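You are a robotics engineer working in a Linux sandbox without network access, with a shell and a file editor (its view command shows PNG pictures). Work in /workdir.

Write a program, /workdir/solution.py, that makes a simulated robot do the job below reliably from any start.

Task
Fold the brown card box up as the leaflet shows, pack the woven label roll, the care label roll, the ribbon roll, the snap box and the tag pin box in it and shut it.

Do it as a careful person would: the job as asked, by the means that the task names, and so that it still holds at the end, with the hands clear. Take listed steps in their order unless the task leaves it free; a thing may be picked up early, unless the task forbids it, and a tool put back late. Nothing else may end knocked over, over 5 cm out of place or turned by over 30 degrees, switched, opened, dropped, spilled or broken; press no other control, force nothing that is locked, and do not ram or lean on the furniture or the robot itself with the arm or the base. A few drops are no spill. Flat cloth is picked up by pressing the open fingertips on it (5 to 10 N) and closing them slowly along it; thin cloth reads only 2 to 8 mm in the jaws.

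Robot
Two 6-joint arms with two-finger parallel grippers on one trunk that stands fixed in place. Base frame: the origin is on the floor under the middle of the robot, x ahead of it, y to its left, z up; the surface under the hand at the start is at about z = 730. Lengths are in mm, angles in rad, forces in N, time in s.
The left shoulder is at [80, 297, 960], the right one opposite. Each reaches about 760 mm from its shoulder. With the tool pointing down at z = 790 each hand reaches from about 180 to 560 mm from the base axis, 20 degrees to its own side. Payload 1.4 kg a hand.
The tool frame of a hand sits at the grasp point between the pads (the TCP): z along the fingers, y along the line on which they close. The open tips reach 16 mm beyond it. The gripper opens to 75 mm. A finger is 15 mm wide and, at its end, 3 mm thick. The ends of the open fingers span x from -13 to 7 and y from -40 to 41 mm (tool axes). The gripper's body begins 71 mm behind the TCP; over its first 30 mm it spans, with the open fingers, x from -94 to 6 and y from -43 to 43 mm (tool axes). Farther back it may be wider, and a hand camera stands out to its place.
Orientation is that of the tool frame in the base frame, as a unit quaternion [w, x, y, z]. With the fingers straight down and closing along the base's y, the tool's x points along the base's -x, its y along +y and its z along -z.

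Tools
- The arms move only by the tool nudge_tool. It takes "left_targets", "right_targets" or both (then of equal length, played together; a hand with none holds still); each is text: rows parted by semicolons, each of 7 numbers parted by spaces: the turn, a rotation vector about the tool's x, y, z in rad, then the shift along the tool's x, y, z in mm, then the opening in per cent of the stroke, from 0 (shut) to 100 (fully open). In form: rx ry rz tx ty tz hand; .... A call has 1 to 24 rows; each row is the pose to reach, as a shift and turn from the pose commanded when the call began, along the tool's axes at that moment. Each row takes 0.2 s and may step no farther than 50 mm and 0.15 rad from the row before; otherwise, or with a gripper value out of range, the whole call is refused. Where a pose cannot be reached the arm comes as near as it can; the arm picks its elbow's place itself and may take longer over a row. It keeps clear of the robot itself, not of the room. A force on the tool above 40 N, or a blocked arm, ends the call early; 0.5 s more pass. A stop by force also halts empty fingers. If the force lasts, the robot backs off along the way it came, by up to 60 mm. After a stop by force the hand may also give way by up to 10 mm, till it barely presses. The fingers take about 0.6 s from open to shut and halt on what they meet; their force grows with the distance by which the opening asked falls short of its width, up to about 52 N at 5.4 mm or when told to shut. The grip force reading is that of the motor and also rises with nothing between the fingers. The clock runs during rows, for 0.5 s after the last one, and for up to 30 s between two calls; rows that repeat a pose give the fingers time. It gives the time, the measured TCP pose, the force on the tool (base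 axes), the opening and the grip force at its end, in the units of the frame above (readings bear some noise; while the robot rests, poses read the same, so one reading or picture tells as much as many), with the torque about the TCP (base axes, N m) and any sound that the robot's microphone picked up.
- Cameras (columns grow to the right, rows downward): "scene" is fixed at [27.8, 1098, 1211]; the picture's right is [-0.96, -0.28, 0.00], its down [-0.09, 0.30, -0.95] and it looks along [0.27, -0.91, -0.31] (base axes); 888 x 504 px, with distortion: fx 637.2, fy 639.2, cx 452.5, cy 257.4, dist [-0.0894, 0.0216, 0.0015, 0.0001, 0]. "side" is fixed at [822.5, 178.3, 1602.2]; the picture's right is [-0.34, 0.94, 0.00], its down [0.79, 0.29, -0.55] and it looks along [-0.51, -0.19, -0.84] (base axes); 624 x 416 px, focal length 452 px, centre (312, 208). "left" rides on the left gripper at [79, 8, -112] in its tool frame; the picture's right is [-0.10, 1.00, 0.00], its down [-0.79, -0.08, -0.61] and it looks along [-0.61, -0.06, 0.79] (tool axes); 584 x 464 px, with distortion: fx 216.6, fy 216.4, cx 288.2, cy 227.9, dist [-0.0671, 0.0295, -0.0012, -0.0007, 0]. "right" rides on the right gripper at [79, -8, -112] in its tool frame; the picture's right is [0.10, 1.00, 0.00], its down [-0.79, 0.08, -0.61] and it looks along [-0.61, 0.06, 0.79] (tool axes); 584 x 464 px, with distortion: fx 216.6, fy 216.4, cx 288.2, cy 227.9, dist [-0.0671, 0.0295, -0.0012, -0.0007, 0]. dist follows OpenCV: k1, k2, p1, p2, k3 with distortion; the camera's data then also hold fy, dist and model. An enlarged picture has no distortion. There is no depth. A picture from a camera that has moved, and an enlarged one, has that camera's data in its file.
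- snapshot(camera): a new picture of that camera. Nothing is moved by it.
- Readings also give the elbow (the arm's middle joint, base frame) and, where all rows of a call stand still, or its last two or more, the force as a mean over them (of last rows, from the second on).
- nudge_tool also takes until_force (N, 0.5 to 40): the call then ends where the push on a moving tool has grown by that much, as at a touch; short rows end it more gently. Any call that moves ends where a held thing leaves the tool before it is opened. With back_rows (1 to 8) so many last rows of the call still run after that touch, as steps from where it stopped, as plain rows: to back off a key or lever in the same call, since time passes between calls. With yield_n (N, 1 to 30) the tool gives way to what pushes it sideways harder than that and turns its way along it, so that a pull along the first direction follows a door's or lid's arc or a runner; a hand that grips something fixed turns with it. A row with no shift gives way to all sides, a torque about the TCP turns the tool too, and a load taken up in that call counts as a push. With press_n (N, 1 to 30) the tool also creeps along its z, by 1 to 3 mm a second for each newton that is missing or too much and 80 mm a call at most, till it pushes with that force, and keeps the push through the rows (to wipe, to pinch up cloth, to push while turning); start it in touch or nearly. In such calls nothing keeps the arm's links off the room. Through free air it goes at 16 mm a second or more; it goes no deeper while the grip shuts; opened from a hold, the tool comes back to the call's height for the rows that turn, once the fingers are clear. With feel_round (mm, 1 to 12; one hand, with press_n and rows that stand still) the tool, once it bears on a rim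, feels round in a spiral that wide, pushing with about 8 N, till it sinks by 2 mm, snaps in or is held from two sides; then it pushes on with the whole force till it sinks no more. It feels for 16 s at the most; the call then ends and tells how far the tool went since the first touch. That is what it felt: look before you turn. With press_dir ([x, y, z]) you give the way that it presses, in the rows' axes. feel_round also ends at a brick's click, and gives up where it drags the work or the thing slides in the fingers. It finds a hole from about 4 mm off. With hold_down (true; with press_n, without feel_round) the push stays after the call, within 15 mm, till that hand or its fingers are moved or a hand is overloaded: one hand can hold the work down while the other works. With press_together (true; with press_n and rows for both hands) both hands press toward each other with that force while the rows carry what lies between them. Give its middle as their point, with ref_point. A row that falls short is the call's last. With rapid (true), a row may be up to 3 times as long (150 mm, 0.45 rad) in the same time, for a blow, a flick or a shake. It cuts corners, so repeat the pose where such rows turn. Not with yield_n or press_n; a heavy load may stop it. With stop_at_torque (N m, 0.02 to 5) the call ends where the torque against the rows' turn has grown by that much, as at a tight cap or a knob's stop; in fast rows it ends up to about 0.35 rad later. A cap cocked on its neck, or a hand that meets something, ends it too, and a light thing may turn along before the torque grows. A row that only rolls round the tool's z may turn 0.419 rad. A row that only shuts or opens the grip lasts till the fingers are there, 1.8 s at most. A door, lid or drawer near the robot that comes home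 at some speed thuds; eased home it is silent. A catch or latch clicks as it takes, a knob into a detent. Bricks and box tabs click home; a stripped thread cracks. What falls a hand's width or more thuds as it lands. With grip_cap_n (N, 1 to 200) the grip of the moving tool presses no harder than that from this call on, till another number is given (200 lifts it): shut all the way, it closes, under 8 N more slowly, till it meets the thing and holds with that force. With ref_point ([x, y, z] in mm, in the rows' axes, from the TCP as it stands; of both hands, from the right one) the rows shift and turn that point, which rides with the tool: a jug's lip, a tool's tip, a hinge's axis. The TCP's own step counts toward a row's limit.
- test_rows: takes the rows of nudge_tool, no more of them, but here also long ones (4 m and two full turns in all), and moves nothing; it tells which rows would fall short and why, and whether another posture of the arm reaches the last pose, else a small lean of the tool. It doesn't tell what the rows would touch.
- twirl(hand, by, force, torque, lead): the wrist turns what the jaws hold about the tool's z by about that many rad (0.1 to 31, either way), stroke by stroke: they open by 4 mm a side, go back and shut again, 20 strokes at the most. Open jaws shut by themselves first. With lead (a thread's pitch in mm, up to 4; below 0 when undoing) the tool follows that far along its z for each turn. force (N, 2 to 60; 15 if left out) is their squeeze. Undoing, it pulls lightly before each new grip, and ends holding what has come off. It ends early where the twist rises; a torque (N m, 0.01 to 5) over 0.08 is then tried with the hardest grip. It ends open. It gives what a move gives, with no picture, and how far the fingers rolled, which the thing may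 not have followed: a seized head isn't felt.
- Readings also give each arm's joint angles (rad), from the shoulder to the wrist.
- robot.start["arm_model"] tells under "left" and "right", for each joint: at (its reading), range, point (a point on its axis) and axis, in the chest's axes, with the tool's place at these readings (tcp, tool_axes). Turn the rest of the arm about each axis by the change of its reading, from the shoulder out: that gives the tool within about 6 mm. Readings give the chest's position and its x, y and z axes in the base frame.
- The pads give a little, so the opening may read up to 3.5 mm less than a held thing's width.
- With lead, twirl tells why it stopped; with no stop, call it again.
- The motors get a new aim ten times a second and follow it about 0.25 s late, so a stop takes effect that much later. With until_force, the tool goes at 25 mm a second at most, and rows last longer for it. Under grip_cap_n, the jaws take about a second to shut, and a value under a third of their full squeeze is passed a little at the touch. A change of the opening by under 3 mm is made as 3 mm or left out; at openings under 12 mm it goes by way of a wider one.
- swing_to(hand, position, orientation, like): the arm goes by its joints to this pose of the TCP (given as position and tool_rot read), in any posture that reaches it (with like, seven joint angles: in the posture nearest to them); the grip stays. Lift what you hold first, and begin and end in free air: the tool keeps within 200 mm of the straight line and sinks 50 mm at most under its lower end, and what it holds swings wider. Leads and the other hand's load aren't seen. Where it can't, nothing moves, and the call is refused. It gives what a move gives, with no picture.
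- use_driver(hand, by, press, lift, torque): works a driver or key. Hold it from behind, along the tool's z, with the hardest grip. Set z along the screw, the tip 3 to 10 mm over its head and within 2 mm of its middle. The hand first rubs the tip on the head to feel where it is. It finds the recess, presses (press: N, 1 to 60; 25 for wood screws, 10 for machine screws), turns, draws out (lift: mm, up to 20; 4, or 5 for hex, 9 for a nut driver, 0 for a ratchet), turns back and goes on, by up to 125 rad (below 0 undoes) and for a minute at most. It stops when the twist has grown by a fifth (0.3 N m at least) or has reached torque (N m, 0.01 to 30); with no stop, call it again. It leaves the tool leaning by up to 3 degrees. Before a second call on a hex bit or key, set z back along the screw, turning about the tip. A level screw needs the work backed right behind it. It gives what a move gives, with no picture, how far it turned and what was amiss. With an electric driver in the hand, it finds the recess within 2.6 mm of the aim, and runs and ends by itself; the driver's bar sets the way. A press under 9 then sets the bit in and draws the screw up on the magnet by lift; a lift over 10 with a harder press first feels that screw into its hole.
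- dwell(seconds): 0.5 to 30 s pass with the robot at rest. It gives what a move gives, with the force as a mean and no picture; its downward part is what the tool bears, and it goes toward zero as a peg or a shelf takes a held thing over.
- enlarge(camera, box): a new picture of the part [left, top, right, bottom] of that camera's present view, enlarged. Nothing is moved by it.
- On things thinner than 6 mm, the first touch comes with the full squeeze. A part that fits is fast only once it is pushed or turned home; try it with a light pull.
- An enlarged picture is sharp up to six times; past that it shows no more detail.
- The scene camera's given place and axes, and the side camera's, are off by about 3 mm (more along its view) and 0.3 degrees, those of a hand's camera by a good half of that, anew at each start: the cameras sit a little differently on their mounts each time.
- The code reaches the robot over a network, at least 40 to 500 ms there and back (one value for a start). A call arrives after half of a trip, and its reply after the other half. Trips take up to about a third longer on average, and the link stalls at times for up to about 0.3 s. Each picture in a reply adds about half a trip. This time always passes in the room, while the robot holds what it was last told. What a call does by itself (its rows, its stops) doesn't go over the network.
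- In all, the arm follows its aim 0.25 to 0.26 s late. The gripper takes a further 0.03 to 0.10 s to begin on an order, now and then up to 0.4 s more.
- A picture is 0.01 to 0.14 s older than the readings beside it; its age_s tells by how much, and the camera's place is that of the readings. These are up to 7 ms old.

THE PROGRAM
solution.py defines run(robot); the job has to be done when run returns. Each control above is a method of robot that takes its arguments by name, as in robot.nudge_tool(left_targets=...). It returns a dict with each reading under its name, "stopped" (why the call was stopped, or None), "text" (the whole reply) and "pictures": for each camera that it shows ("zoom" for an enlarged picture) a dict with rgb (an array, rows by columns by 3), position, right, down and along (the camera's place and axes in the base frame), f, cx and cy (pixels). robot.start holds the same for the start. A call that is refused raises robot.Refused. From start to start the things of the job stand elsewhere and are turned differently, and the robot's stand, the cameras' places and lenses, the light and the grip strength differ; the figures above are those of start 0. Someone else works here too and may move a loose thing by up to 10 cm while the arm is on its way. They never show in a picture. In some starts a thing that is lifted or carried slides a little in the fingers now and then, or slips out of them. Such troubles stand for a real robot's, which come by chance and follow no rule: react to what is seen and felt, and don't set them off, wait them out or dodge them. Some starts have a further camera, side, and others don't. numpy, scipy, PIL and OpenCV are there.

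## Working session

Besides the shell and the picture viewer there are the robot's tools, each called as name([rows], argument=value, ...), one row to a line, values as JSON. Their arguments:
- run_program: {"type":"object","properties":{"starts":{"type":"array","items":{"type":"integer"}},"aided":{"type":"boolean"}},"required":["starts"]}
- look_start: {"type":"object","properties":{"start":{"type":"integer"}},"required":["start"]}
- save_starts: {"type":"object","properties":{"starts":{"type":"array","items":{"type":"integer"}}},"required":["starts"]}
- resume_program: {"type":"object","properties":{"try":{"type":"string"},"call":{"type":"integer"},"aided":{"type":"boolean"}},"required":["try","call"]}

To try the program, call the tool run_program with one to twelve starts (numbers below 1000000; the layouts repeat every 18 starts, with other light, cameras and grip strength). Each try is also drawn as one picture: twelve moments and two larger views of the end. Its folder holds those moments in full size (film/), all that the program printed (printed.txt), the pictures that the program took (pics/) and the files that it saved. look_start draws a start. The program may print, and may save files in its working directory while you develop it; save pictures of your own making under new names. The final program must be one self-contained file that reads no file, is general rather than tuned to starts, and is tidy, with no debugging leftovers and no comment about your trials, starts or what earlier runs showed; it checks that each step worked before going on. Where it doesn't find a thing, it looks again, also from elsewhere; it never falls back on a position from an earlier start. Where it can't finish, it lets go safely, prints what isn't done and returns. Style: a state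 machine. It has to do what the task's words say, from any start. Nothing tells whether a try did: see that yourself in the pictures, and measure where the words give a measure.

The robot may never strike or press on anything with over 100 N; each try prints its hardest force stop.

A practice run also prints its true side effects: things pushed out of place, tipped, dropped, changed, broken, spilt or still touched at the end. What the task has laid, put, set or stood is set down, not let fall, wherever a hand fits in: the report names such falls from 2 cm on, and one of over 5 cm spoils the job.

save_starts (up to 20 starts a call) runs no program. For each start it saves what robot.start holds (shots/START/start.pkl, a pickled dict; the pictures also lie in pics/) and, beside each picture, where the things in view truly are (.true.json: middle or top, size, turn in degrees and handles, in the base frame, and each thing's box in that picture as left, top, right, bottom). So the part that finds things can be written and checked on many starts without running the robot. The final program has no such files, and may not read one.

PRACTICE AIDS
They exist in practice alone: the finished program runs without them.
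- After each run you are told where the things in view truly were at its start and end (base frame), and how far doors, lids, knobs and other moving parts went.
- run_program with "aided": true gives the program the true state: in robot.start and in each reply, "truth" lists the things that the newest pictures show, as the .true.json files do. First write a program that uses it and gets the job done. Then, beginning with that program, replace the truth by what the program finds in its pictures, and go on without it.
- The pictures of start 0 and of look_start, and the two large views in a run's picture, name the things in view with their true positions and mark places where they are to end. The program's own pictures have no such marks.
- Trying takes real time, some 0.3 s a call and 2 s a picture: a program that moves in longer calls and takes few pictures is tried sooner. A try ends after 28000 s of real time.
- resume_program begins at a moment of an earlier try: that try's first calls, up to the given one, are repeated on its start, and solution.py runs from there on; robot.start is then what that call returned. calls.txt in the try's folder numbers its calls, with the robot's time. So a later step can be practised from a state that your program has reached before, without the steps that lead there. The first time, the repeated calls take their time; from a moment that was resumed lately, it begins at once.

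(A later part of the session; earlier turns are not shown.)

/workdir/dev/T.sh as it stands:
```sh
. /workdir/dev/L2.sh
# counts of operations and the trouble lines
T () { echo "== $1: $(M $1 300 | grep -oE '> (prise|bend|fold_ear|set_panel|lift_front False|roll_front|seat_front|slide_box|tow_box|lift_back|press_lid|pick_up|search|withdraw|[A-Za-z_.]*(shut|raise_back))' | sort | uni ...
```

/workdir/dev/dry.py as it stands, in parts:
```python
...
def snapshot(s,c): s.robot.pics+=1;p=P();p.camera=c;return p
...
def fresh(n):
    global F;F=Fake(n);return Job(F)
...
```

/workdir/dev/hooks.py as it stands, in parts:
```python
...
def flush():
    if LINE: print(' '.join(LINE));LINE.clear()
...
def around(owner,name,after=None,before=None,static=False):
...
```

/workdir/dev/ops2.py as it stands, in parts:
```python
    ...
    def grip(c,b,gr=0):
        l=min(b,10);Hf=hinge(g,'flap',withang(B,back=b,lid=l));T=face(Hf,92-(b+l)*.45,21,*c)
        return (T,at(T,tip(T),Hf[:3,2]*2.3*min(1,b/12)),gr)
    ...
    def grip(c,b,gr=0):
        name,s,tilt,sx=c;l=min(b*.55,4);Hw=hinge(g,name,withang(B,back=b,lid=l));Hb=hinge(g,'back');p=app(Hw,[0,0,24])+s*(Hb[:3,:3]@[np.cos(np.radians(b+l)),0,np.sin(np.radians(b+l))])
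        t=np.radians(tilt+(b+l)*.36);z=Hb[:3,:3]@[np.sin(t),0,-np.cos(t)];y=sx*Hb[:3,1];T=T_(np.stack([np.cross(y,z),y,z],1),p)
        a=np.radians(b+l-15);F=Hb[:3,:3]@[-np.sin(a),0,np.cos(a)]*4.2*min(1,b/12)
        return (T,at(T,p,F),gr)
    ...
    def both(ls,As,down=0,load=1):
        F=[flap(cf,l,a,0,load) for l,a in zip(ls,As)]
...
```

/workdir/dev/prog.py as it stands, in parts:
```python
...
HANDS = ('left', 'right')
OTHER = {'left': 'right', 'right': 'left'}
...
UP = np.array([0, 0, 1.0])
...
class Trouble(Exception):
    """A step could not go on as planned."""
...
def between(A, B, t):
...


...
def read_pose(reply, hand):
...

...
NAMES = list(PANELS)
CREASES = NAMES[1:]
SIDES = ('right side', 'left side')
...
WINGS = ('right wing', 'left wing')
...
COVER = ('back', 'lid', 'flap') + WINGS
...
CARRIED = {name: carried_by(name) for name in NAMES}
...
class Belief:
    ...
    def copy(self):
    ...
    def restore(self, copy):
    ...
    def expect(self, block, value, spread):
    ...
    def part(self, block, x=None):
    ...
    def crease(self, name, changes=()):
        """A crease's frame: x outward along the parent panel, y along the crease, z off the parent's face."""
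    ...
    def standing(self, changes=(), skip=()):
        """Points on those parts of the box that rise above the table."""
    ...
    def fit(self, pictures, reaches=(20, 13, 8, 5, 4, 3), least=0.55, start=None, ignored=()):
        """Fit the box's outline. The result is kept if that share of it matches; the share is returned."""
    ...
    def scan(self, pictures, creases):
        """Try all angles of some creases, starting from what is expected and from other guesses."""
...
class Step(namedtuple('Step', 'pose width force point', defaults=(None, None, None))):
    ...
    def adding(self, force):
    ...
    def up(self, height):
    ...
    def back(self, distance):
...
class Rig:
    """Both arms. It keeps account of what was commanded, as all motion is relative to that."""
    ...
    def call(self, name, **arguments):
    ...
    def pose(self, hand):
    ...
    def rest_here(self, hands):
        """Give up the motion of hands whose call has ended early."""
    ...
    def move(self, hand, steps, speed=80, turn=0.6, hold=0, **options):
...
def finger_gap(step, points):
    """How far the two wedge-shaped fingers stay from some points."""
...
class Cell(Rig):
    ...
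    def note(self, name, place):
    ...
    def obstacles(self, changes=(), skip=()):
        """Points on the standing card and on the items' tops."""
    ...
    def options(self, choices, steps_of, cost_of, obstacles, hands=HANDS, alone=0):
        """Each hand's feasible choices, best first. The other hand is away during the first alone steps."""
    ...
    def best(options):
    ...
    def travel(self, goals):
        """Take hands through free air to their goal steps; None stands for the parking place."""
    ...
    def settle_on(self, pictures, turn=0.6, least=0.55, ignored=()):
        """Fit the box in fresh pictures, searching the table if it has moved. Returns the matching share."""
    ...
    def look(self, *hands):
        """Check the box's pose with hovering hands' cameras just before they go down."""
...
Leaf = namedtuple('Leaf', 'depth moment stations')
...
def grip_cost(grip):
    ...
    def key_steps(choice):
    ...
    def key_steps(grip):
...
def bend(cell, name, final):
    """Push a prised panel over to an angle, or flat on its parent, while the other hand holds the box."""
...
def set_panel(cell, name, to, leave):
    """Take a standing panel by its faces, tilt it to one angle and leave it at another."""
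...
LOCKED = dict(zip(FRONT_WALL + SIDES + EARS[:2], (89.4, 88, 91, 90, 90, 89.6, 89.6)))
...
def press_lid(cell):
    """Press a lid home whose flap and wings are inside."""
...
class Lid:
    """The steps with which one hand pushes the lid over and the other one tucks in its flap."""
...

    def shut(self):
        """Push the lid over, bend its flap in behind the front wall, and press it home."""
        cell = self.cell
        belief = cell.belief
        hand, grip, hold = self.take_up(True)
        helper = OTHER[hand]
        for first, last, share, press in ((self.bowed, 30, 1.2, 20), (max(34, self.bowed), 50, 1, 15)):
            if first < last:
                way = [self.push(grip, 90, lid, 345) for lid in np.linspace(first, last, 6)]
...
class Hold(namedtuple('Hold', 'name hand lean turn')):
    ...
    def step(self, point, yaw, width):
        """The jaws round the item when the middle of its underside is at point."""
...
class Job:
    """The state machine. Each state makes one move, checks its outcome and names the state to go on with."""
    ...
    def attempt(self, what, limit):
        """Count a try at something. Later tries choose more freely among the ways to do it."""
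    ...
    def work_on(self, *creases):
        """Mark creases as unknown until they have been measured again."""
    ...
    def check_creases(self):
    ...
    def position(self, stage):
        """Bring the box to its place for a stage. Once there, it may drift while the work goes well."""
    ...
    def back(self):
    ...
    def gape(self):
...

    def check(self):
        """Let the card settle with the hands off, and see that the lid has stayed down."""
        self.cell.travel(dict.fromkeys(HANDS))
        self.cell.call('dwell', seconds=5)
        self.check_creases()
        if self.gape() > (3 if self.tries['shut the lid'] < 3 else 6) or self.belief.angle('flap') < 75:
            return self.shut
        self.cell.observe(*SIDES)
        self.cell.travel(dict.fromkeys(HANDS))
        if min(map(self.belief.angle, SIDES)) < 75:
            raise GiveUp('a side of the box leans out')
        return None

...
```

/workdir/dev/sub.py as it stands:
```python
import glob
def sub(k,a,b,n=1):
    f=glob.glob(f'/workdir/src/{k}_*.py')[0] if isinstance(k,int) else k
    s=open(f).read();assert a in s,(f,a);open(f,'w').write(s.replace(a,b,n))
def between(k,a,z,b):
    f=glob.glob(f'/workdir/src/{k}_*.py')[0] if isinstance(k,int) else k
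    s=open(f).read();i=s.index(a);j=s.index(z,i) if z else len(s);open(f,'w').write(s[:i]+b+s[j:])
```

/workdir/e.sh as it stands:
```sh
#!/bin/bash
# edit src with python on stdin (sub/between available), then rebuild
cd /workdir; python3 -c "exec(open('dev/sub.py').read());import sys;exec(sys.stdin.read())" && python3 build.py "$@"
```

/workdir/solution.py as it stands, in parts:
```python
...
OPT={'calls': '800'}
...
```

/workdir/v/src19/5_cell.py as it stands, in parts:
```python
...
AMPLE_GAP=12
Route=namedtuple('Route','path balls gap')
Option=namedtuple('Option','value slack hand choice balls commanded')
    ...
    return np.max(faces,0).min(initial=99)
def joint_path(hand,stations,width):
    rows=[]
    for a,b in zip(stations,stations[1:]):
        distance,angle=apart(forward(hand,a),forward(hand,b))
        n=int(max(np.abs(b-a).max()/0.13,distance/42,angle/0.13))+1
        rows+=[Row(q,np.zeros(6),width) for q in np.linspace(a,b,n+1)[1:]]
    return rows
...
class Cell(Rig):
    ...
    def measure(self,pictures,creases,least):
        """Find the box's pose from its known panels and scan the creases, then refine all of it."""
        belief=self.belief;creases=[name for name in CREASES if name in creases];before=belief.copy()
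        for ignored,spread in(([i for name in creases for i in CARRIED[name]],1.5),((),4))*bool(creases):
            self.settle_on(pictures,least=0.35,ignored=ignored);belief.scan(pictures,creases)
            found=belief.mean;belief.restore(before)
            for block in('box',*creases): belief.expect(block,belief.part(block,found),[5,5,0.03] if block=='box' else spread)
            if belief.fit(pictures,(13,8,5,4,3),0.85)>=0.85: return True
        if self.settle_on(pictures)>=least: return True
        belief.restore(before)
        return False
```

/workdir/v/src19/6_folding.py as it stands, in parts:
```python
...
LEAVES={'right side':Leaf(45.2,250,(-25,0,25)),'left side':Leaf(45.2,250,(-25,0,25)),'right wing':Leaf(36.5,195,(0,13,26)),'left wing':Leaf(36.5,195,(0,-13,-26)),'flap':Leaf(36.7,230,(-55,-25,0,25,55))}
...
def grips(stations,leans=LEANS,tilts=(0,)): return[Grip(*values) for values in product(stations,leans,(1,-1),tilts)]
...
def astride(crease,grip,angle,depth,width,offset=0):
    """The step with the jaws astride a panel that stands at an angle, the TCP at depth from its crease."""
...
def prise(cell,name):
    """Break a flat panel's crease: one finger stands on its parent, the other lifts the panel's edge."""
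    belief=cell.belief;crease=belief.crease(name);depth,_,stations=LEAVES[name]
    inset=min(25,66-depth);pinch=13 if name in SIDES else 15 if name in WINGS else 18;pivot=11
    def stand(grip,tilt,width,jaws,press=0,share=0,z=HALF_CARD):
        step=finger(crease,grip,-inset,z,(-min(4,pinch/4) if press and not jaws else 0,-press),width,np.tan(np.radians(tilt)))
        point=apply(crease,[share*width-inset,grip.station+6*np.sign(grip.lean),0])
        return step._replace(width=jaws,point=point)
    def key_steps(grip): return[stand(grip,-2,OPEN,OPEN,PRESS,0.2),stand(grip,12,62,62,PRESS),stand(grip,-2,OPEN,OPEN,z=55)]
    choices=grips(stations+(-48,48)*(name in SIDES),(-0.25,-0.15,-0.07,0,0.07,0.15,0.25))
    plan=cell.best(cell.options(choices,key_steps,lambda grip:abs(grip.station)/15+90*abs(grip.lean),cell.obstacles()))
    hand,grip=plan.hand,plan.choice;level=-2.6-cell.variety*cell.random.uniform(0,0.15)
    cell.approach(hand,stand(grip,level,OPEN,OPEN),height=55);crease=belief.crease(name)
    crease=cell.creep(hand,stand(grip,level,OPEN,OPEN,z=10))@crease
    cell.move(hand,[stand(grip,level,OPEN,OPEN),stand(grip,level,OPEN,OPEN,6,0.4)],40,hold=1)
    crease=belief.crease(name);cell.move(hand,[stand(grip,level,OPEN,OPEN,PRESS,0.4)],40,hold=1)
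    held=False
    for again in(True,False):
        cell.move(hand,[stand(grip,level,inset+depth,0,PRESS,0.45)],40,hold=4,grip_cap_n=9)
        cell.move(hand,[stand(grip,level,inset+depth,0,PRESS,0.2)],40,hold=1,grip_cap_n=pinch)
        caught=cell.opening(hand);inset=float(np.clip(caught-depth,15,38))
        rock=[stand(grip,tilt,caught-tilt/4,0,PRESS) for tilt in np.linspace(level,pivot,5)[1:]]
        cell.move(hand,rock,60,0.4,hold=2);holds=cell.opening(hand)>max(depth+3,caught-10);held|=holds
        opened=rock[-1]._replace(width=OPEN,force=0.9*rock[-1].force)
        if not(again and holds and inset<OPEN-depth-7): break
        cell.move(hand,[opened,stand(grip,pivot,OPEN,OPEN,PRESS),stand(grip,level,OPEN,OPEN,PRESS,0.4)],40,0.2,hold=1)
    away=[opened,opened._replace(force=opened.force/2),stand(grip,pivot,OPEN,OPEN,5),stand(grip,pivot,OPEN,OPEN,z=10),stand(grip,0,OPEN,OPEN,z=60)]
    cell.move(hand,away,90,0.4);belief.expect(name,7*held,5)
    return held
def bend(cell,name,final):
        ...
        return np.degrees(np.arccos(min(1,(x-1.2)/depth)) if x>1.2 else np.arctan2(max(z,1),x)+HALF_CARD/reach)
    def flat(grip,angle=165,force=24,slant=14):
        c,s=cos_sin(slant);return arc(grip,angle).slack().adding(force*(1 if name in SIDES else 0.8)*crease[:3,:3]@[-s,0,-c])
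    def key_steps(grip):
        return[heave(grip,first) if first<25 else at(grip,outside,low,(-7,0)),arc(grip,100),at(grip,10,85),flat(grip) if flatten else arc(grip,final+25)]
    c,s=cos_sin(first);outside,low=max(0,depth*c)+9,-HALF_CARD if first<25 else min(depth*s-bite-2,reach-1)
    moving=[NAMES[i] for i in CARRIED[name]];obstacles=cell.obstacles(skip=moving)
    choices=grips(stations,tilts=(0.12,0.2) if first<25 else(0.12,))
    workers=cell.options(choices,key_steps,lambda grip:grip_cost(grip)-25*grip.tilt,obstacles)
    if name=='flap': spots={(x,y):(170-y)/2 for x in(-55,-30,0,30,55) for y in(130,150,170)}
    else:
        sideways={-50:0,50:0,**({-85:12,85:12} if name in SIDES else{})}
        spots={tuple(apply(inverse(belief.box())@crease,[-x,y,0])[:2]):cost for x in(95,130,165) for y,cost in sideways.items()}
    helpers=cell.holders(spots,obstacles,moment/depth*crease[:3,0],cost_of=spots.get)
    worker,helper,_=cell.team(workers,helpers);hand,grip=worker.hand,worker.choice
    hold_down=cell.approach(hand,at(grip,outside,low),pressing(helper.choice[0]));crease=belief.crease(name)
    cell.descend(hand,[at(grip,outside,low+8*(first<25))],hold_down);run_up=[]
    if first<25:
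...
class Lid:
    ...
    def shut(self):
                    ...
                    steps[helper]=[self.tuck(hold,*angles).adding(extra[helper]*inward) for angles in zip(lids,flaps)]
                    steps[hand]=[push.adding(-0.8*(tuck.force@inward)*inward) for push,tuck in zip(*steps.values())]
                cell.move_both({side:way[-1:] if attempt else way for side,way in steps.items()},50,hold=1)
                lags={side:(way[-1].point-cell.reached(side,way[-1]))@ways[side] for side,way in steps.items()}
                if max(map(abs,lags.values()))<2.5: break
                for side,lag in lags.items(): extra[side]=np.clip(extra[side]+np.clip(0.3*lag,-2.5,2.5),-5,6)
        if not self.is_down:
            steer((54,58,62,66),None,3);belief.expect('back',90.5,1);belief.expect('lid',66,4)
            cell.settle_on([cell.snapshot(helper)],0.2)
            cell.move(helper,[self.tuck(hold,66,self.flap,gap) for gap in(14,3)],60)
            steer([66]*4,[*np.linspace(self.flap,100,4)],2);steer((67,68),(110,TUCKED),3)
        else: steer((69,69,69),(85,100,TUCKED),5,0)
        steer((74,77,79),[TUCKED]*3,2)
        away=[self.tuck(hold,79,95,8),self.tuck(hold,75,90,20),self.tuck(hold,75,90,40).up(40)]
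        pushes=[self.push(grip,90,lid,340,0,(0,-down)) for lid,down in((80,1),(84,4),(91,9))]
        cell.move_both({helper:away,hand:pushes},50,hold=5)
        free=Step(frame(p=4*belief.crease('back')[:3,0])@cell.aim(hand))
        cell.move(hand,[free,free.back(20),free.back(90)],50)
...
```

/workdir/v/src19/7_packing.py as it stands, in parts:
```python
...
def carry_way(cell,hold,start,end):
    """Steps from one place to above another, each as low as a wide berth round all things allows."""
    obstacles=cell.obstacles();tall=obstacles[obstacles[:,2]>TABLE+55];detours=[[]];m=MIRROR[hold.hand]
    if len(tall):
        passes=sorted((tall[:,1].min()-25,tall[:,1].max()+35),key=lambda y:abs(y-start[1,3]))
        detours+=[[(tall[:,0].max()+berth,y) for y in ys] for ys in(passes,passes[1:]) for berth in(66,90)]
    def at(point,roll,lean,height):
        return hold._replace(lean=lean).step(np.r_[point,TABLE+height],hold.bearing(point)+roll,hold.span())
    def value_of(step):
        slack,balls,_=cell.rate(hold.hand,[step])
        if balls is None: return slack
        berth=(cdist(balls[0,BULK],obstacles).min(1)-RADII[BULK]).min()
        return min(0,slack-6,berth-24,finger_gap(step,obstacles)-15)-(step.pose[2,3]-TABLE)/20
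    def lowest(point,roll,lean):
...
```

```bash
cd /workdir; . dev/T.sh; M runs/148_start202 200 | grep -E "wing|flap|lid|tow" | tail -12; ls runs/148_start202/s06*.pkl | tr '\n' ' '
./e.sh dev <<'EOF'
sub(5,'''def joint_path(hand,stations,width):''','''def crowding(steps,points):
    """The cost of fingers that pass close to some points."""
    return 1.5*max(0,14-min(finger_gap(step,points) for step in steps))
def joint_path(hand,stations,width):''')
sub(6,'''    plan=cell.best(cell.options(choices,key_steps,lambda grip:abs(grip.station)/15+90*abs(grip.lean),cell.obstacles()))
''','''    obstacles=cell.obstacles()
    def cost_of(grip): return abs(grip.station)/15+90*abs(grip.lean)+crowding(key_steps(grip),belief.standing(skip=set(NAMES)-set(WINGS)|{name}))
    plan=cell.best(cell.options(choices,key_steps,cost_of,obstacles))
''') if 0 else None
sub(6,'''    workers=cell.options(choices,key_steps,lambda grip:grip_cost(grip)-25*grip.tilt,obstacles)
''','''    def cost_of(grip): return grip_cost(grip)-25*grip.tilt+(crowding(key_steps(grip),obstacles) if name=='flap' else 0)
    workers=cell.options(choices,key_steps,cost_of,obstacles)
''')
sub(6,'''            cell.settle_on([cell.snapshot(helper)],0.2)
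''','''            if cell.settle_on([cell.snapshot(helper)],0.2)<0.6:
                belief.expect('back',62,10);belief.expect('lid',22,10);raise Trouble('the lid has jammed')
''')
sub(5,'''Route=namedtuple(''','''"# The angles of the back wall, the lid and the flap at which a lid may come to rest."
LID_RESTS=((42,2,65),(62,22,70),(88,55,75),(88,92,87))
Route=namedtuple(''')
between(5,'''        for ignored,spread in(([i for name in creases''','''            found=belief.mean;''','''        trials=[((),[i for name in creases for i in CARRIED[name]],1.5),((),(),4)]
        trials+=[(rest,(),4) for rest in LID_RESTS if 'back' in creases]
        for rest,ignored,spread in trials*bool(creases):
            for name,angle in zip(COVER,rest): belief.expect(name,angle,6)
            self.settle_on(pictures,least=0.35,ignored=ignored);belief.scan(pictures,creases)
''')
between(8,'''    def shut(self):''','''    def check(self):''','''    def right_a_wing(self):
        """Tilt in a wing that might catch on a side; after a failed shutting, more readily. Returns whether it did."""
        failures=self.tries['shut the lid']
        for name in WINGS:
            if self.belief.angle(name)<(94 if failures else 89) and self.tries[f'right the {name}']<failures+2:
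                self.attempt(f'right the {name}',10);self.work_on(name);set_panel(self.cell,name,106,97)
                return True
        return False
    def shut(self):
        if self.gape()>50:
            self.position('contents');self.work_on(*COVER);self.check_creases()
            if self.right_a_wing(): return self.shut
        self.attempt('shut the lid',8);self.work_on('back','lid','flap')
        if self.gape()<12: press_lid(self.cell)
        else: Lid(self.cell).shut()
        return self.check
''')
sub(8,'''lid='shut' if self.gape()<6 else 'open\'''','''lid='shut' if self.gape()<6 and not self.in_doubt else 'not shut\'''')
EOF
cat dev/dry.py | head -60 | cut -c1-220; cat dev/dryall.sh
```

```text
> prise right wing R s25 (0,0,1,0) 74 74 58 58 56 74 57 57 56 = True
[362]> bend right wing 170 R s25 (26,-0.15,-1,0.2) L s15 gap40 389,103,195 rw=97/97
[381]> tow_box L s25 (0,0,-1,0) 382,91,177 
> prise left wing R s25 (0,0,-1,0) 75 74 61 61 59 75 60 60 59 = True
[409]> bend left wing 170 R s25 (-26,0.3,-1,0.2) L s5 gap22 386,88,177 lw=97/98
[427]> prise flap R s25 (0,0,-1,0) 75 75 59 58 57 75 58 58 56 = True
[442]> bend flap 125 R s25 (55,-0.15,-1,0.2) L s9 gap28 383,81,178 flap=61/61
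[458]> tow_box L s25 (0,0,-1,0) 379,25,184 
> lift_back R s25 (right wing,-15,-1) L s25 gap26 380,25,184 back=19 lid=-0/-0 rw=91/90
[483]> lid False R s25 (0,0,-1,0) L s25 (0,0,-1,0) gap112 378,24,184 back=42 lid=0/1
> set_down None way n10 zmax61 s25 to [416 53 733] tpb [-38 -27] 380,23,184 tpb [-33 -32] [647] 379,23,184 back=42 lid=0/1 flap=60/61
> lid True R s25 (0,0,-1,0) L s16 (0,0,-1,0) gap58 [672] 380,18,184 back=86/87 lid=95/96 flap=94/84 380,19,184 rs=91 ls=90 flap=94/84
runs/148_start202/s0603.pkl runs/148_start202/s0625.pkl runs/148_start202/s0647.pkl runs/148_start202/s0672.pkl 3608 lines; long: [3406]
"""python3 dev/dry.py N...: kinematic dry run of dev/prog.py with perfect sight"""
import sys,pickle,json,glob,traceback,time
exec(compile(open('/workdir/dev/prog.py').read(),'/workdir/dev/prog.py','exec'));exec(open('/workdir/dev/hooks.py').read())
def things(n):
    return{t['name']:t for f in sorted(glob.glob(f'/workdir/shots/{n}/pics/*.true.json')) for t in json.load(open(f))['things']}
class Fake:
    class Refused(Exception): pass
    def __init__(s,n):
        s.n=n;s.start=pickle.load(open(f'/workdir/shots/{n}/start.pkl','rb'));s.things=things(n);s.rows=s.calls=s.pics=0
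        s.items={k:frame(rot_z(np.radians(t['yaw'])),[*t['centre'][:2],TABLE]) for k,t in s.things.items() if k in ITEMS}
def call(s,name,**a):
    f=s.robot;f.calls+=1;r=dict(s.reply,stopped=None,text='')
    for h in HANDS:
        if h+'_targets' in a: f.rows+=a[h+'_targets'].count(';')/(1+(OTHER[h]+'_targets' in a))+1
        q=s.wanted[h].q;T=forward(h,q);w=s.wanted[h].width
        r.update({h+'_position':T[:3,3],h+'_tool_rot':np.roll(Rotation.from_matrix(T[:3,:3]).as_quat(),1),h+'_joint angles':np.insert(q,2,0),h+'_gripper_width':w or 58})
    if a.get('grip_cap_n')==55: s.clicks=2
    s.reply=r;return r
Rig.call=call
class P:
    joints=None;camera='scene';reported=frame(p=[400,0,1000])
def snapshot(s,c): s.robot.pics+=1;p=P();p.camera=c;return p
Rig.snapshot=snapshot
Belief.fit=Belief.align=lambda *a,**k:1
Belief.locate=lambda s,*a:(np.r_[F.things['brown card box']['centre'][:2],np.radians(F.things['brown card box']['yaw'])],1)
Cell.measure=lambda *a:True
is_held=lambda *a:True
find_table_edge=lambda *a:min(a[2],[232,226,243,242,238,228,234,238,224,243,284,225,290,222,240,292,242,224][F.n%18])
def spot_items(cell,p,names,*a): return{n:(1.3,F.items[n]) for n in names}
around(None,'set_down',lambda r,cell,*a:F.items.update(cell.places()))
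around(None,'draw_nearer',lambda r,cell,*a:F.items.update(cell.places()))
def fresh(n):
    global F;F=Fake(n);return Job(F)
if __name__=='__main__':
    for n in map(int,sys.argv[1:]):
        t=time.time();j=fresh(n)
        try: j.run()
        except GiveUp as e: flush();print('GIVEUP',e)
        except Exception: flush();print(''.join(traceback.format_exc().splitlines(True)[-8:]))
        flush();print(f'== {n}: calls {F.calls} rows {F.rows:.0f} pics {F.pics} cpu {time.time()-t:.0f} edge {j.cell.near_edge:.0f}')
export OMP_NUM_THREADS=1 OPENBLAS_NUM_THREADS=1; cd /workdir
seq 0 17 | xargs -P2 -I{} sh -c 'python3 dev/dry.py {} > /tmp/dry{}.txt 2>&1'
for n in $(seq 0 17); do echo "$(tail -1 /tmp/dry$n.txt) carries $(grep -c '> pick_up' /tmp/dry$n.txt) slides $(grep -c '> slide' /tmp/dry$n.txt)"; grep -E 'ROUTE|GIVEUP|Error|^[a-z]+: | s-|gap1[0-9]\b|gap2[0-2]\b' /tmp/dry$n.txt | grep -vE '^hold.*slot|lid True' | awk '!s[$0]++' | cut -c1-140 | head -${1:-4}; done
```

```bash
cd /workdir; ./e.sh dev <<'EOF'
between(5,'''        belief=self.belief;creases=[name for name in CREASES if name in creases]''','''        if self.settle_on(pictures)>=least''','''        belief=self.belief;creases=[name for name in CREASES if name in creases];before=belief.copy();best=(-1,before)
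        trials=[((),[i for name in creases for i in CARRIED[name]],1.5),((),(),4)]
        trials+=[(rest,(),4) for rest in LID_RESTS if 'back' in creases]
        for rest,ignored,spread in trials*bool(creases):
            if rest: belief.restore(before)
            for name,angle in zip(COVER,rest): belief.expect(name,angle,6)
            self.settle_on(pictures,least=0.35,ignored=ignored);belief.scan(pictures,creases)
            found=belief.mean;belief.restore(before)
            for block in('box',*creases): belief.expect(block,belief.part(block,found),[5,5,0.03] if block=='box' else spread)
            share=belief.fit(pictures,(13,8,5,4,3),0.85)
            if share>=0.85: return True
            if share>best[0]: best=(share,belief.copy())
        belief.restore(best[1])
''')
sub(8,'Tilt in a wing that might catch on a side; after a failed shutting, more readily. Returns whether it did.','Tilt in a wing that might catch on a side, more readily after a jam. Returns whether it did.')
EOF
export OMP_NUM_THREADS=1 OPENBLAS_NUM_THREADS=1; nproc; (for n in 4 11; do (timeout 500 python3 dev/dry.py $n > /tmp/dry$n.txt 2>&1 &) ; done; sleep 100; grep -E "bend flap|wing|^==|GIVE|Error" /tmp/dry4.txt /tmp/dry11.txt | cut -c1-200)
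```

```text
3615 lines; long: []
1
/tmp/dry4.txt:> prise right wing R s25 (0,0,1,0) = True
/tmp/dry4.txt:> bend right wing 170 R s24 (26,0,-1,0.2) L s16 ([431 -5 747 z -0.1 -0.5],6.65) gap36
/tmp/dry4.txt:> prise left wing R s25 (-13,0,-1,0) = True
/tmp/dry4.txt:> bend left wing 170 R s24 (-26,0.15,-1,0.2) L s16 ([299 -21 747 z 0.3 -0.4],18.8) gap31
/tmp/dry4.txt:> bend flap 125 R s25 (25,-0.15,-1,0.2) L s13 ([343 -29 747 z 0.1 -0.5],27.3) gap24
/tmp/dry4.txt:> lift_back R s25 (right wing,-15,-1) L s25 ([412 30 747 z -0.1 -0.5],6.65) gap27
/tmp/dry4.txt:== 4: calls 471 rows 3043 pics 129 cpu 47 edge 238
/tmp/dry11.txt:> prise left wing L s25 (0,0,-1,0) = True
/tmp/dry11.txt:> bend left wing 170 L s25 (-26,0,1,0.12) R s16 ([431 5 747 z -0.1 0.5],6.65) gap36
/tmp/dry11.txt:> prise right wing L s25 (13,0,1,0) = True
/tmp/dry11.txt:> bend right wing 170 L s25 (26,-0.15,1,0.12) R s16 ([299 21 747 z 0.3 0.4],18.8) gap31
/tmp/dry11.txt:> bend flap 125 L s25 (-55,-0.15,1,0.2) R s13 ([343 29 747 z 0.1 0.5],27.3) gap28
/tmp/dry11.txt:> lift_back L s25 (left wing,-15,-1) R s25 ([412 -30 747 z -0.1 0.5],6.65) gap27
/tmp/dry11.txt:== 11: calls 486 rows 3170 pics 131 cpu 53 edge 225
```

```bash
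cd /workdir; ./e.sh dev <<'EOF'
sub(6,"Leaf(36.7,230,(-55,-25,0,25,55))","Leaf(36.7,230,(-55,-40,-25,0,25,40,55))")
EOF
cat > dev/t_flap.py <<'EOF'
import sys;sys.argv=sys.argv[:1]
exec(open('/workdir/dev/dry.py').read().split("if __name__")[0])
for n,pose in((4,(382,90,177)),(4,(389,103,183)),(4,(374,95,172)),(11,(382,-92,3))):
  for flap in(10,48):
    j=fresh(n);c=j.cell;b=c.belief;c.near_edge=238;b.expect('box',[*pose[:2],np.radians(pose[2])],1)
    for k,v in {**LOCKED,'right back ear':90,'left back ear':90,'right wing':97,'left wing':97,'flap':flap}.items(): b.expect(k,v,1)
    G={};cr=crowding
    def crowding(steps,points): return cr(steps,points)
    ob=c.obstacles(skip=['flap']);mv=Rig.line;seen=[]
    def line(s,hand,steps,*a,**k):
        seen.extend((hand,finger_gap(st._replace(width=st.width or 0),ob)) for st in steps);return mv(s,hand,steps,*a,**k)
    Rig.line=line;bend(c,'flap',125);Rig.line=mv;crowding=cr
    note({h:round(min(g for hh,g in seen if hh==h)) for h in HANDS});flush()
EOF
OMP_NUM_THREADS=1 python3 dev/t_flap.py
```

```text
3615 lines; long: []
> bend flap 125 R s25 (40,0,-1,0.2) L s12 ([343 -31 747 z 0.1 -0.5],27.3) gap26 {'left': 22, 'right': 17}
> bend flap 125 R s25 (40,0,-1,0.12) L s25 ([321 -32 748 z -0.0 -0.3],25.3) gap28 {'left': 26, 'right': 23}
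> bend flap 125 R s25 (40,0,-1,0.2) L s9 ([339 -22 747 z 0.1 -0.5],27.3) gap28 {'left': 15, 'right': 17}
> bend flap 125 R s25 (25,-0.15,-1,0.12) L s21 ([338 -27 749 z 0.2 -0.2],23.3) gap31 {'left': 24, 'right': 27}
> bend flap 125 R s25 (40,0,-1,0.2) L s7 ([325 -22 747 z 0.1 -0.5],27.3) gap30 {'left': 21, 'right': 17}
> bend flap 125 R s25 (25,0,-1,0.12) L s12 ([300 -37 746 z -0.1 -0.6],19.3) gap32 {'left': 21, 'right': 35}
> bend flap 125 L s25 (-40,0,1,0.2) R s13 ([343 29 747 z 0.1 0.5],27.3) gap26 {'left': 17, 'right': 22}
> bend flap 125 L s25 (-40,0,1,0.12) R s25 ([321 30 748 z -0.0 0.3],25.3) gap29 {'left': 23, 'right': 26}
```

```bash
cd /workdir; cat > dev/x_adrift.py <<'EOF'
_jrun=Job.run
def jrun(j):
    c=j.cell;c.call('dwell',seconds=0.5);c.commanded={h:read_pose(c.reply,h) for h in HANDS};c.rest_here(HANDS)
    c.belief.expect('box',[382,27,np.radians(184)],[3,3,0.02])
    if 'state' in OPT: j.state=getattr(j,OPT['state'])
    _jrun(j)
Job.run=jrun
if 'nowing' in OPT:
    _raw=Job.right_a_wing
    Job.right_a_wing=lambda j:j.tries['shut the lid']>0 and _raw(j)
around(Cell,'settle_on',lambda r,*a:INSIDE[0] or note('share %.2f'%r))
EOF
python3 build.py dev calls=900 resume=/workdir/runs/148_start202/s0647.pkl extra=x_adrift.py state=shut nowing=1
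```

```text
3615 lines; long: []
```

resume_program(try="143_start202", call=664, aided=true)

```text
start 202: the program ran to its end; ended at 1472 s after 118 calls; force stops 0; side effects: trim satin was dropped, not set down; care label roll was let fall 19 cm into its place; picture: runs/149_start202/film.png
truly, at the start (base frame, mm): brown card box middle [379.0, 28.0, 731.0], turned 177.0 degrees; woven label roll middle [491.0, -284.0, 739.0], turned 12.0 degrees; brown card box inside top [379.0, 26.0, 733.0], turned 177.0 degrees; care label roll middle [602.0, -163.0, 740.0], turned -83.0 degrees; ribbon roll middle [576.0, 24.0, 738.0], turned -171.0 degrees; snap box middle [693.0, 242.0, 740.0], turned 122.0 degrees; tag pin box middle [600.0, 123.0, 740.0], turned -125.0 degrees; spare label bundle middle [335.0, 522.0, 742.0], turned -84.0 degrees; small square tray middle [370.0, 410.0, 741.0], turned -90.0 degrees; thread reel middle [415.0, 520.0, 757.0], turned 90.0 degrees; brown card box lid flap middle [367.0, -225.0, 731.0], turned to 0.0 degrees (shut 90.0, open 0.0); folded yellow t-shirt middle [575.0, 450.0, 761.0], turned -89.0 degrees; folded yellow t-shirt middle [585.0, 454.0, 740.0], turned -91.0 degrees; brown card box inner wall middle [386.0, 168.0, 731.0], turned to 0.0 degrees (shut 90.0, open 0.0); brown card box right lid wing middle [262.0, -143.0, 731.0], turned to 0.0 degrees (shut 90.0, open 0.0); brown card box right front ear middle [264.0, 125.0, 731.0], turned to -0.0 degrees (shut 90.0, open 0.0)
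truly, at the end (base frame, mm): brown card box middle [393.0, 34.0, 731.0], turned 178.0 degrees; woven label roll middle [333.0, 8.0, 742.0], turned 55.0 degrees; brown card box inside top [393.0, 32.0, 733.0], turned 178.0 degrees; care label roll middle [523.0, -163.0, 740.0], turned -107.0 degrees; snap box middle [352.0, 63.0, 743.0], turned -1.0 degrees; tag pin box middle [427.0, 62.0, 743.0], turned 179.0 degrees; small square tray middle [370.0, 410.0, 741.0], turned -90.0 degrees; spare label bundle middle [335.0, 522.0, 742.0], turned -84.0 degrees; thread reel middle [415.0, 520.0, 757.0], turned 90.0 degrees; brown card box wall top middle [395.0, 97.0, 777.0], turned to 88.6 degrees (shut 90.0, open 0.0); brown card box front wall middle [395.0, 100.0, 754.0], turned to 89.4 degrees (shut 90.0, open 0.0); brown card box inner wall middle [394.0, 93.0, 755.0], turned to 90.9 degrees (shut 90.0, open 0.0); brown card box lid flap middle [394.0, 89.0, 752.0], turned to 83.5 degrees (shut 90.0, open 0.0); brown card box right side middle [297.0, 36.0, 754.0], turned to 91.4 degrees (shut 90.0, open 0.0); brown card box right lid wing middle [302.0, 31.0, 756.0], turned to 96.4 degrees (shut 90.0, open 0.0); folded yellow t-shirt middle [575.0, 450.0, 761.0], turned -89.0 degrees
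truly, parts that move: brown card box lid flap turns from 90 (shut) to 0 (open) degrees: 0 at the start, 0 to 107.9 on the way, 83.5 at the end; brown card box inner wall turns from 90 (shut) to 0 (open) degrees: 0 at the start, 0 to 91.6 on the way, 90.9 at the end; brown card box right lid wing turns from 90 (shut) to 0 (open) degrees: 0 at the start, 0 to 104 on the way, 96.4 at the end; brown card box right front ear turns from 90 (shut) to 0 (open) degrees: -0 at the start, -0 to 91 on the way, 89.6 at the end; brown card box lid turns from 90 (shut) to 0 (open) degrees: 0.6 at the start, -0.4 to 95.6 on the way, 95.6 at the end; brown card box wall top turns from 90 (shut) to 0 (open) degrees: 89 at the start, 88.2 to 89 on the way, 88.6 at the end; brown card box left lid wing turns from 90 (shut) to 0 (open) degrees: 85.7 at the start, 82.9 to 102.8 on the way, 96.3 at the end; brown card box front wall turns from 90 (shut) to 0 (open) degrees: 89.3 at the start, 89.3 to 90.6 on the way, 89.4 at the end
```

```bash
cd /workdir; cut -c1-260 runs/149_start202/printed.txt | head -60
```

```text
[648]
  @654  0.96 381,25,184  back=34 lid=2/-0 rw=89/90 lw=88/86 flap=48/52
> lid True R s25 (0,0,-1,0) L s16 (0,0,-1,0) gap58 share 0.96 LOOK@667 0.57 (0.494,0.266,0.57) [  2.  -22.6  -1.4] share 0.57
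shut: the lid has jammed
> withdraw
  @674  0.97 380,86,184  back=48 lid=23/22 flap=49/51
[674]
> tow_box [380.   25.    3.2] L s25 (0,0,-1,0) share 0.87
  @687  0.97 381,26,184 
  @691  0.97 380,24,184  back=47 lid=23/21 rw=88/90 lw=85/83 flap=49/51
> set_panel right wing 106 L s25 (26,0,1,0) GAP@692 0 LOOK@694 0.871 (0.871) [-0.1 -6.4 -0.7] share 0.87
[697]
  @701  0.97 383,26,182  back=36 lid=25/20 rw=91/96 lw=81/83 flap=47/50
> set_panel right wing 106 L s25 (26,0,1,0) share 0.86
[707]
  @711  0.93 387,26,179  back=39 lid=17/20 rw=90/96 lw=84/83 flap=49/48
> set_panel right wing 106 L s25 (26,0,1,0) share 0.90
[717]
  @721  0.93 391,29,178  back=36 lid=17/17 rw=89/97 lw=82/83 flap=47/48
> set_panel left wing 106 L s20 (-26,0.25,-1,0) share 0.89
[728]
  @732  0.91 386,27,180  back=36 lid=18/18 rw=91/97 lw=96/96 flap=47/48
> lid True R s25 (-30,0,-1,0) L s16 (20,0,-1,0) gap79 share 0.92 share 0.94
[754]
  @760  0.97 393,31,178  back=86/87 lid=93/96 rw=91/96 flap=92/84
  @764  0.98 393,32,178  rs=90 ls=92 rw=91/96 flap=92/84
DONE 765 1471.6
                                                                                                                                                                                                                                                                    
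```

```bash
cd /workdir; ./e.sh dev calls=900 resume=/workdir/runs/148_start202/s0672.pkl extra=x_adrift.py <<'EOF'
sub(6,"0.2)<0.6:","0.2)<0.7:")
between(8,'''        """Tilt in a wing that might''','''    def shut(self):''','''        """Tilt in a wing that might catch on a side; after a failure, both. Returns whether it did."""
        failures=self.tries['shut the lid']
        for name in WINGS:
            what=f'right the {name} after {failures} failures'
            if(failures or self.belief.angle(name)<89) and not self.tries[what]:
                self.attempt(what,1);self.work_on(name);set_panel(self.cell,name,106,97)
                return True
        return False
''')
EOF
grep -h "> lid True" runs/1[0-4]*/printed.txt | grep -oE "LOOK@[0-9]+ 0\.[0-7][0-9]* " | head
```

```text
3613 lines; long: []
LOOK@667 0.57 
```

resume_program(try="143_start202", call=693, aided=true)

```text
start 202: the program ran to its end; ended at 1578 s after 145 calls; force stops 0; side effects: trim satin was dropped, not set down; care label roll was let fall 19 cm into its place; picture: runs/150_start202/film.png
truly, at the start (base frame, mm): brown card box middle [379.0, 28.0, 731.0], turned 177.0 degrees; woven label roll middle [491.0, -284.0, 739.0], turned 12.0 degrees; brown card box inside top [379.0, 26.0, 733.0], turned 177.0 degrees; care label roll middle [602.0, -163.0, 740.0], turned -83.0 degrees; ribbon roll middle [576.0, 24.0, 738.0], turned -171.0 degrees; snap box middle [693.0, 242.0, 740.0], turned 122.0 degrees; tag pin box middle [600.0, 123.0, 740.0], turned -125.0 degrees; spare label bundle middle [335.0, 522.0, 742.0], turned -84.0 degrees; small square tray middle [370.0, 410.0, 741.0], turned -90.0 degrees; thread reel middle [415.0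, 520.0, 757.0], turned 90.0 degrees; brown card box lid flap middle [367.0, -225.0, 731.0], turned to 0.0 degrees (shut 90.0, open 0.0); folded yellow t-shirt middle [575.0, 450.0, 761.0], turned -89.0 degrees; folded yellow t-shirt middle [585.0, 454.0, 740.0], turned -91.0 degrees; brown card box inner wall middle [386.0, 168.0, 731.0], turned to 0.0 degrees (shut 90.0, open 0.0); brown card box right lid wing middle [262.0, -143.0, 731.0], turned to 0.0 degrees (shut 90.0, open 0.0); brown card box right front ear middle [264.0, 125.0, 731.0], turned to -0.0 degrees (shut 90.0, open 0.0)
truly, at the end (base frame, mm): brown card box middle [373.0, 20.0, 731.0], turned -172.0 degrees; woven label roll middle [318.0, -17.0, 742.0], turned 65.0 degrees; brown card box inside top [373.0, 18.0, 733.0], turned -172.0 degrees; care label roll middle [521.0, -160.0, 740.0], turned -105.0 degrees; ribbon roll middle [424.0, 1.0, 741.0], turned -148.0 degrees; snap box middle [327.0, 44.0, 743.0], turned 10.0 degrees; tag pin box middle [403.0, 54.0, 743.0], turned -173.0 degrees; small square tray middle [370.0, 410.0, 741.0], turned -90.0 degrees; spare label bundle middle [335.0, 522.0, 742.0], turned -84.0 degrees; thread reel middle [415.0, 520.0, 757.0], turned 90.0 degrees; brown card box wall top middle [364.0, 83.0, 777.0], turned to 88.0 degrees (shut 90.0, open 0.0); brown card box front wall middle [364.0, 86.0, 754.0], turned to 89.4 degrees (shut 90.0, open 0.0); brown card box inner wall middle [365.0, 79.0, 755.0], turned to 91.1 degrees (shut 90.0, open 0.0); brown card box lid flap middle [365.0, 74.0, 756.0], turned to 85.7 degrees (shut 90.0, open 0.0); brown card box right back ear middle [311.0, -53.0, 753.0], turned to 89.8 degrees (shut 90.0, open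 0.0); brown card box back wall middle [382.0, -47.0, 754.0], turned to 87.3 degrees (shut 90.0, open 0.0)
truly, parts that move: brown card box lid flap turns from 90 (shut) to 0 (open) degrees: 0 at the start, 0 to 139.9 on the way, 85.7 at the end; brown card box inner wall turns from 90 (shut) to 0 (open) degrees: 0 at the start, 0 to 92.1 on the way, 91.1 at the end; brown card box right lid wing turns from 90 (shut) to 0 (open) degrees: 0 at the start, 0 to 89.6 on the way, 89.6 at the end; brown card box right front ear turns from 90 (shut) to 0 (open) degrees: -0 at the start, -0 to 90.9 on the way, 89.6 at the end; brown card box wall top turns from 90 (shut) to 0 (open) degrees: 89 at the start, 87.8 to 89.1 on the way, 88 at the end; brown card box front wall turns from 90 (shut) to 0 (open) degrees: 89.4 at the start, 89.3 to 90.6 on the way, 89.4 at the end; brown card box lid turns from 90 (shut) to 0 (open) degrees: -0.5 at the start, -0.5 to 94.3 on the way, 93.9 at the end; brown card box right side turns from 90 (shut) to 0 (open) degrees: 91.5 at the start, 91.4 to 91.5 on the way, 91.4 at the end
```

```bash
cd /workdir; cut -c1-260 runs/150_start202/printed.txt | head -60
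```

```text
[673]
  @681  0.93 380,78,184  back=51 lid=20/22 lw=97/78 flap=85/78
[681]
> tow_box [380.   25.    3.2] L s25 (0,0,-1,0) share 0.76
  @694  0.91 380,25,184  lw=97/78 flap=84/78
  @698  0.94 380,24,184  back=50 lid=20/22 rw=88/90 lw=75/78 flap=83/78
> set_panel right wing 106 L s8 (13,0,1,0) GAP@699 -4 LOOK@701 0.463 (0.463,0.398,0.441) [ 0.2 -3.7 -0.2] share 0.46 LOOK@701 0.372 (0,0.372,0) [ 0.2 -3.7 -0.2] share 0.37
shut: the box does not look as expected
> withdraw
  @707  0.94 379,27,184  rw=89/90
[707]
  @711  0.90 379,24,183  back=51 lid=21/22 rw=88/90 lw=76/78 flap=83/78
> set_panel left wing 106 L s16 (-13,0,-1,0) GAP@712 -2 LOOK@714 0.302 (0.25,0.21,0.302) [ 0.3 -4.2 -0.5] share 0.30 LOOK@714 0.0843 (0,0.0843,0) [ 0.3 -4.2 -0.5] share 0.08
shut: the box does not look as expected
> withdraw
  @720  0.98 378,25,183  back=45 lw=80/78
[720]
  @724  0.95 380,24,183  back=45 lid=17/22 rw=88/90 lw=78/78 flap=84/78
> lid True R s25 (0,0,-1,0) L s16 (0,0,-1,0) gap71 share 0.92 LOOK@736 0.531 (0.0779,0.531,0.123) [ -1.9 -25.2  -0.7] share 0.53
shut: the lid has jammed
> withdraw
  @743  0.96 377,87,185  back=47 lid=25/22 flap=76/78
[743]
> tow_box [380.   25.    3.2] L s25 (0,0,-1,0) share 0.89
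  @756  1.00 381,25,184 
  @760  0.95 381,24,184  back=52 lid=17/22 rw=89/90 lw=75/78 flap=84/78
> set_panel right wing 106 L s13 (13,0,1,0) GAP@761 -4 LOOK@763 0.463 (0.463,0.428,0.463) [-0.1 -3.1 -0.9] share 0.46 LOOK@763 0.374 (0,0.374,0) [-0.1 -3.1 -0.9] share 0.37
shut: the box does not look as expected
> withdraw
  @769  0.92 380,26,184  lid=17/23 rw=89/90 flap=84/78
[769]
  @773  0.91 380,23,184  back=51 lid=18/23 rw=87/90 lw=80/78 flap=84/78
> set_panel left wing 106 L s16 (-13,0,-1,0) GAP@774 -3 share 0.81
[779]
  @783  0.89 372,17,187  back=58 lid=0/20 rw=89/90 lw=103/95 flap=76/69
> lid True R s25 (-30,0,-1,0) L s16 (0,0,-1,0) gap77 share 0.85 share 0.94
[806]
  @812  0.99 372,17,187  back=86/87 lid=91/94 lw=103/95 flap=98/86
  @816  0.99 372,18,187  rs=90 ls=91 lw=103 flap=98/86
DONE 817 1578.3
                                                                                                                                                                                                                                                                    
```

```bash
cd /workdir; ./e.sh dev calls=900 resume=/workdir/runs/148_start202/s0672.pkl extra=x_adrift.py <<'EOF'
between(6,'''    def key_steps(grip):
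        start=astride(crease,grip,first,depth,34)''','''    belief.expect(name,leave-2,3)''','''    def clear_of(step): return step.back(60) if name in WINGS else step.up(55)
    def key_steps(grip):
        start=astride(crease,grip,first,depth,34);return[start,astride(crease,grip,to,depth,3),clear_of(start)]
    choices=grips(LEAVES[name].stations,(-0.5,-0.25,0,0.25,0.5));obstacles=cell.obstacles(skip=[name])
    def cost_of(grip): return 30*grip.lean**2+abs(grip.station)/10
    plan=cell.best(cell.options(choices,key_steps,cost_of,obstacles));hand,grip=plan.hand,plan.choice
    cell.travel({hand:key_steps(grip)[-1],OTHER[hand]:None})
    if name in SIDES: cell.look(hand);crease=belief.crease(name)
    def at(angle,width,down=0): return astride(crease,grip,angle,depth,width).adding(-down*crease[:3,2])
    cell.move(hand,[at(first,34)],hold=1)
    cell.move(hand,[at(first,0)]*4+[at(to,0,2*(name in SIDES))]*3,150,grip_cap_n=20)
    cell.move(hand,[at(leave,0,name in SIDES)]*2+[at(leave,30)]*3+[clear_of(at(leave,30))],100)
''')
sub(6,'''    def at(angle,width,down=0): return astride(crease,grip,angle,depth,width).adding(-down*crease[:3,2])
''','''    def at(angle,width,down=0): return astride(crease,grip,angle,depth,width).adding(-down*(name in SIDES)*UP)
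''')
sub(6,'[at(to,0,2*(name in SIDES))]','[at(to,0,2)]')
sub(6,'[at(leave,0,name in SIDES)]','[at(leave,0,1)]')
sub(6,'''    def cost_of(grip): return 30*grip.lean**2+abs(grip.station)/10
    plan=cell.best(cell.options(choices,key_steps,cost_of,obstacles));hand,grip=plan.hand,plan.choice
''','''    plan=cell.best(cell.options(choices,key_steps,lambda grip:30*grip.lean**2+abs(grip.station)/10,obstacles))
    hand,grip=plan.hand,plan.choice
''')
sub(6,"step.back(60) if name in WINGS else step.up(55)","step.back(60) if name in WINGS else step.up(58)")
EOF
grep -n "def set_panel" -A18 src/6_folding.py
```

```text
3614 lines; long: []
218:def set_panel(cell,name,to,leave):
219-    """Take a standing panel by its faces, tilt it to one angle and leave it at another."""
220-    belief=cell.belief;crease=belief.crease(name);first=np.clip(belief.angle(name),75,100);depth=LEAVES[name].depth-19
221-    def clear_of(step): return step.back(60) if name in WINGS else step.up(58)
222-    def key_steps(grip):
223-        start=astride(crease,grip,first,depth,34);return[start,astride(crease,grip,to,depth,3),clear_of(start)]
224-    choices=grips(LEAVES[name].stations,(-0.5,-0.25,0,0.25,0.5));obstacles=cell.obstacles(skip=[name])
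225-    plan=cell.best(cell.options(choices,key_steps,lambda grip:30*grip.lean**2+abs(grip.station)/10,obstacles))
226-    hand,grip=plan.hand,plan.choice
227-    cell.travel({hand:key_steps(grip)[-1],OTHER[hand]:None})
228-    if name in SIDES: cell.look(hand);crease=belief.crease(name)
229-    def at(angle,width,down=0): return astride(crease,grip,angle,depth,width).adding(-down*(name in SIDES)*UP)
230-    cell.move(hand,[at(first,34)],hold=1)
231-    cell.move(hand,[at(first,0)]*4+[at(to,0,2)]*3,150,grip_cap_n=20)
232-    cell.move(hand,[at(leave,0,1)]*2+[at(leave,30)]*3+[clear_of(at(leave,30))],100)
233-    belief.expect(name,leave-2,3);belief.loosen('box',[6,6,0.03])
234-def plan_front(cell,key_steps,rows,counter):
235-    crease=cell.belief.crease('front');obstacles=cell.obstacles(skip=FRONT_WALL)
236-    workers=cell.options(grips((-15,0,15)),key_steps,lambda grip:abs(grip.station)/5+120*abs(grip.lean),obstacles)
```

resume_program(try="143_start202", call=693, aided=true)

```text
start 202: the program ran to its end; ended at 1453 s after 74 calls; force stops 0; side effects: trim satin was dropped, not set down; care label roll was let fall 19 cm into its place; picture: runs/151_start202/film.png
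truly, at the start (base frame, mm): brown card box middle [379.0, 28.0, 731.0], turned 177.0 degrees; woven label roll middle [491.0, -284.0, 739.0], turned 12.0 degrees; brown card box inside top [379.0, 26.0, 733.0], turned 177.0 degrees; care label roll middle [602.0, -163.0, 740.0], turned -83.0 degrees; ribbon roll middle [576.0, 24.0, 738.0], turned -171.0 degrees; snap box middle [693.0, 242.0, 740.0], turned 122.0 degrees; tag pin box middle [600.0, 123.0, 740.0], turned -125.0 degrees; spare label bundle middle [335.0, 522.0, 742.0], turned -84.0 degrees; small square tray middle [370.0, 410.0, 741.0], turned -90.0 degrees; thread reel middle [415.0, 520.0, 757.0], turned 90.0 degrees; brown card box lid flap middle [367.0, -225.0, 731.0], turned to 0.0 degrees (shut 90.0, open 0.0); folded yellow t-shirt middle [575.0, 450.0, 761.0], turned -89.0 degrees; folded yellow t-shirt middle [585.0, 454.0, 740.0], turned -91.0 degrees; brown card box inner wall middle [386.0, 168.0, 731.0], turned to 0.0 degrees (shut 90.0, open 0.0); brown card box right lid wing middle [262.0, -143.0, 731.0], turned to 0.0 degrees (shut 90.0, open 0.0); brown card box right front ear middle [264.0, 125.0, 731.0], turned to -0.0 degrees (shut 90.0, open 0.0)
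truly, at the end (base frame, mm): brown card box middle [384.0, 3.0, 731.0], turned -171.0 degrees; woven label roll middle [330.0, -33.0, 742.0], turned 66.0 degrees; brown card box inside top [384.0, 2.0, 733.0], turned -171.0 degrees; care label roll middle [521.0, -160.0, 740.0], turned -105.0 degrees; ribbon roll middle [435.0, -12.0, 741.0], turned -147.0 degrees; snap box middle [338.0, 28.0, 743.0], turned 10.0 degrees; tag pin box middle [413.0, 39.0, 743.0], turned -171.0 degrees; small square tray middle [370.0, 410.0, 741.0], turned -90.0 degrees; spare label bundle middle [335.0, 522.0, 742.0], turned -84.0 degrees; thread reel middle [415.0, 520.0, 757.0], turned 90.0 degrees; brown card box wall top middle [375.0, 66.0, 777.0], turned to 88.2 degrees (shut 90.0, open 0.0); brown card box right back ear middle [324.0, -70.0, 753.0], turned to 89.5 degrees (shut 90.0, open 0.0); brown card box front wall middle [374.0, 69.0, 754.0], turned to 89.3 degrees (shut 90.0, open 0.0); brown card box inner wall middle [375.0, 62.0, 755.0], turned to 90.9 degrees (shut 90.0, open 0.0); brown card box lid flap middle [376.0, 58.0, 752.0], turned to 84.1 degrees (shut 90.0, open 0.0); brown card box back wall middle [394.0, -64.0, 754.0], turned to 87.4 degrees (shut 90.0, open 0.0)
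truly, parts that move: brown card box lid flap turns from 90 (shut) to 0 (open) degrees: 0 at the start, 0 to 118.8 on the way, 84.1 at the end; brown card box inner wall turns from 90 (shut) to 0 (open) degrees: 0 at the start, 0 to 91.6 on the way, 90.9 at the end; brown card box right lid wing turns from 90 (shut) to 0 (open) degrees: 0 at the start, 0 to 98.5 on the way, 92.9 at the end; brown card box right front ear turns from 90 (shut) to 0 (open) degrees: -0 at the start, -0 to 91 on the way, 89.6 at the end; brown card box wall top turns from 90 (shut) to 0 (open) degrees: 89.1 at the start, 88.1 to 89.1 on the way, 88.2 at the end; brown card box front wall turns from 90 (shut) to 0 (open) degrees: 89.3 at the start, 89.3 to 90.7 on the way, 89.3 at the end; brown card box right side turns from 90 (shut) to 0 (open) degrees: 91.4 at the start, 91.4 to 91.4 on the way, 91.4 at the end; brown card box lid turns from 90 (shut) to 0 (open) degrees: 22.3 at the start, 21.9 to 95.4 on the way, 95.4 at the end
```

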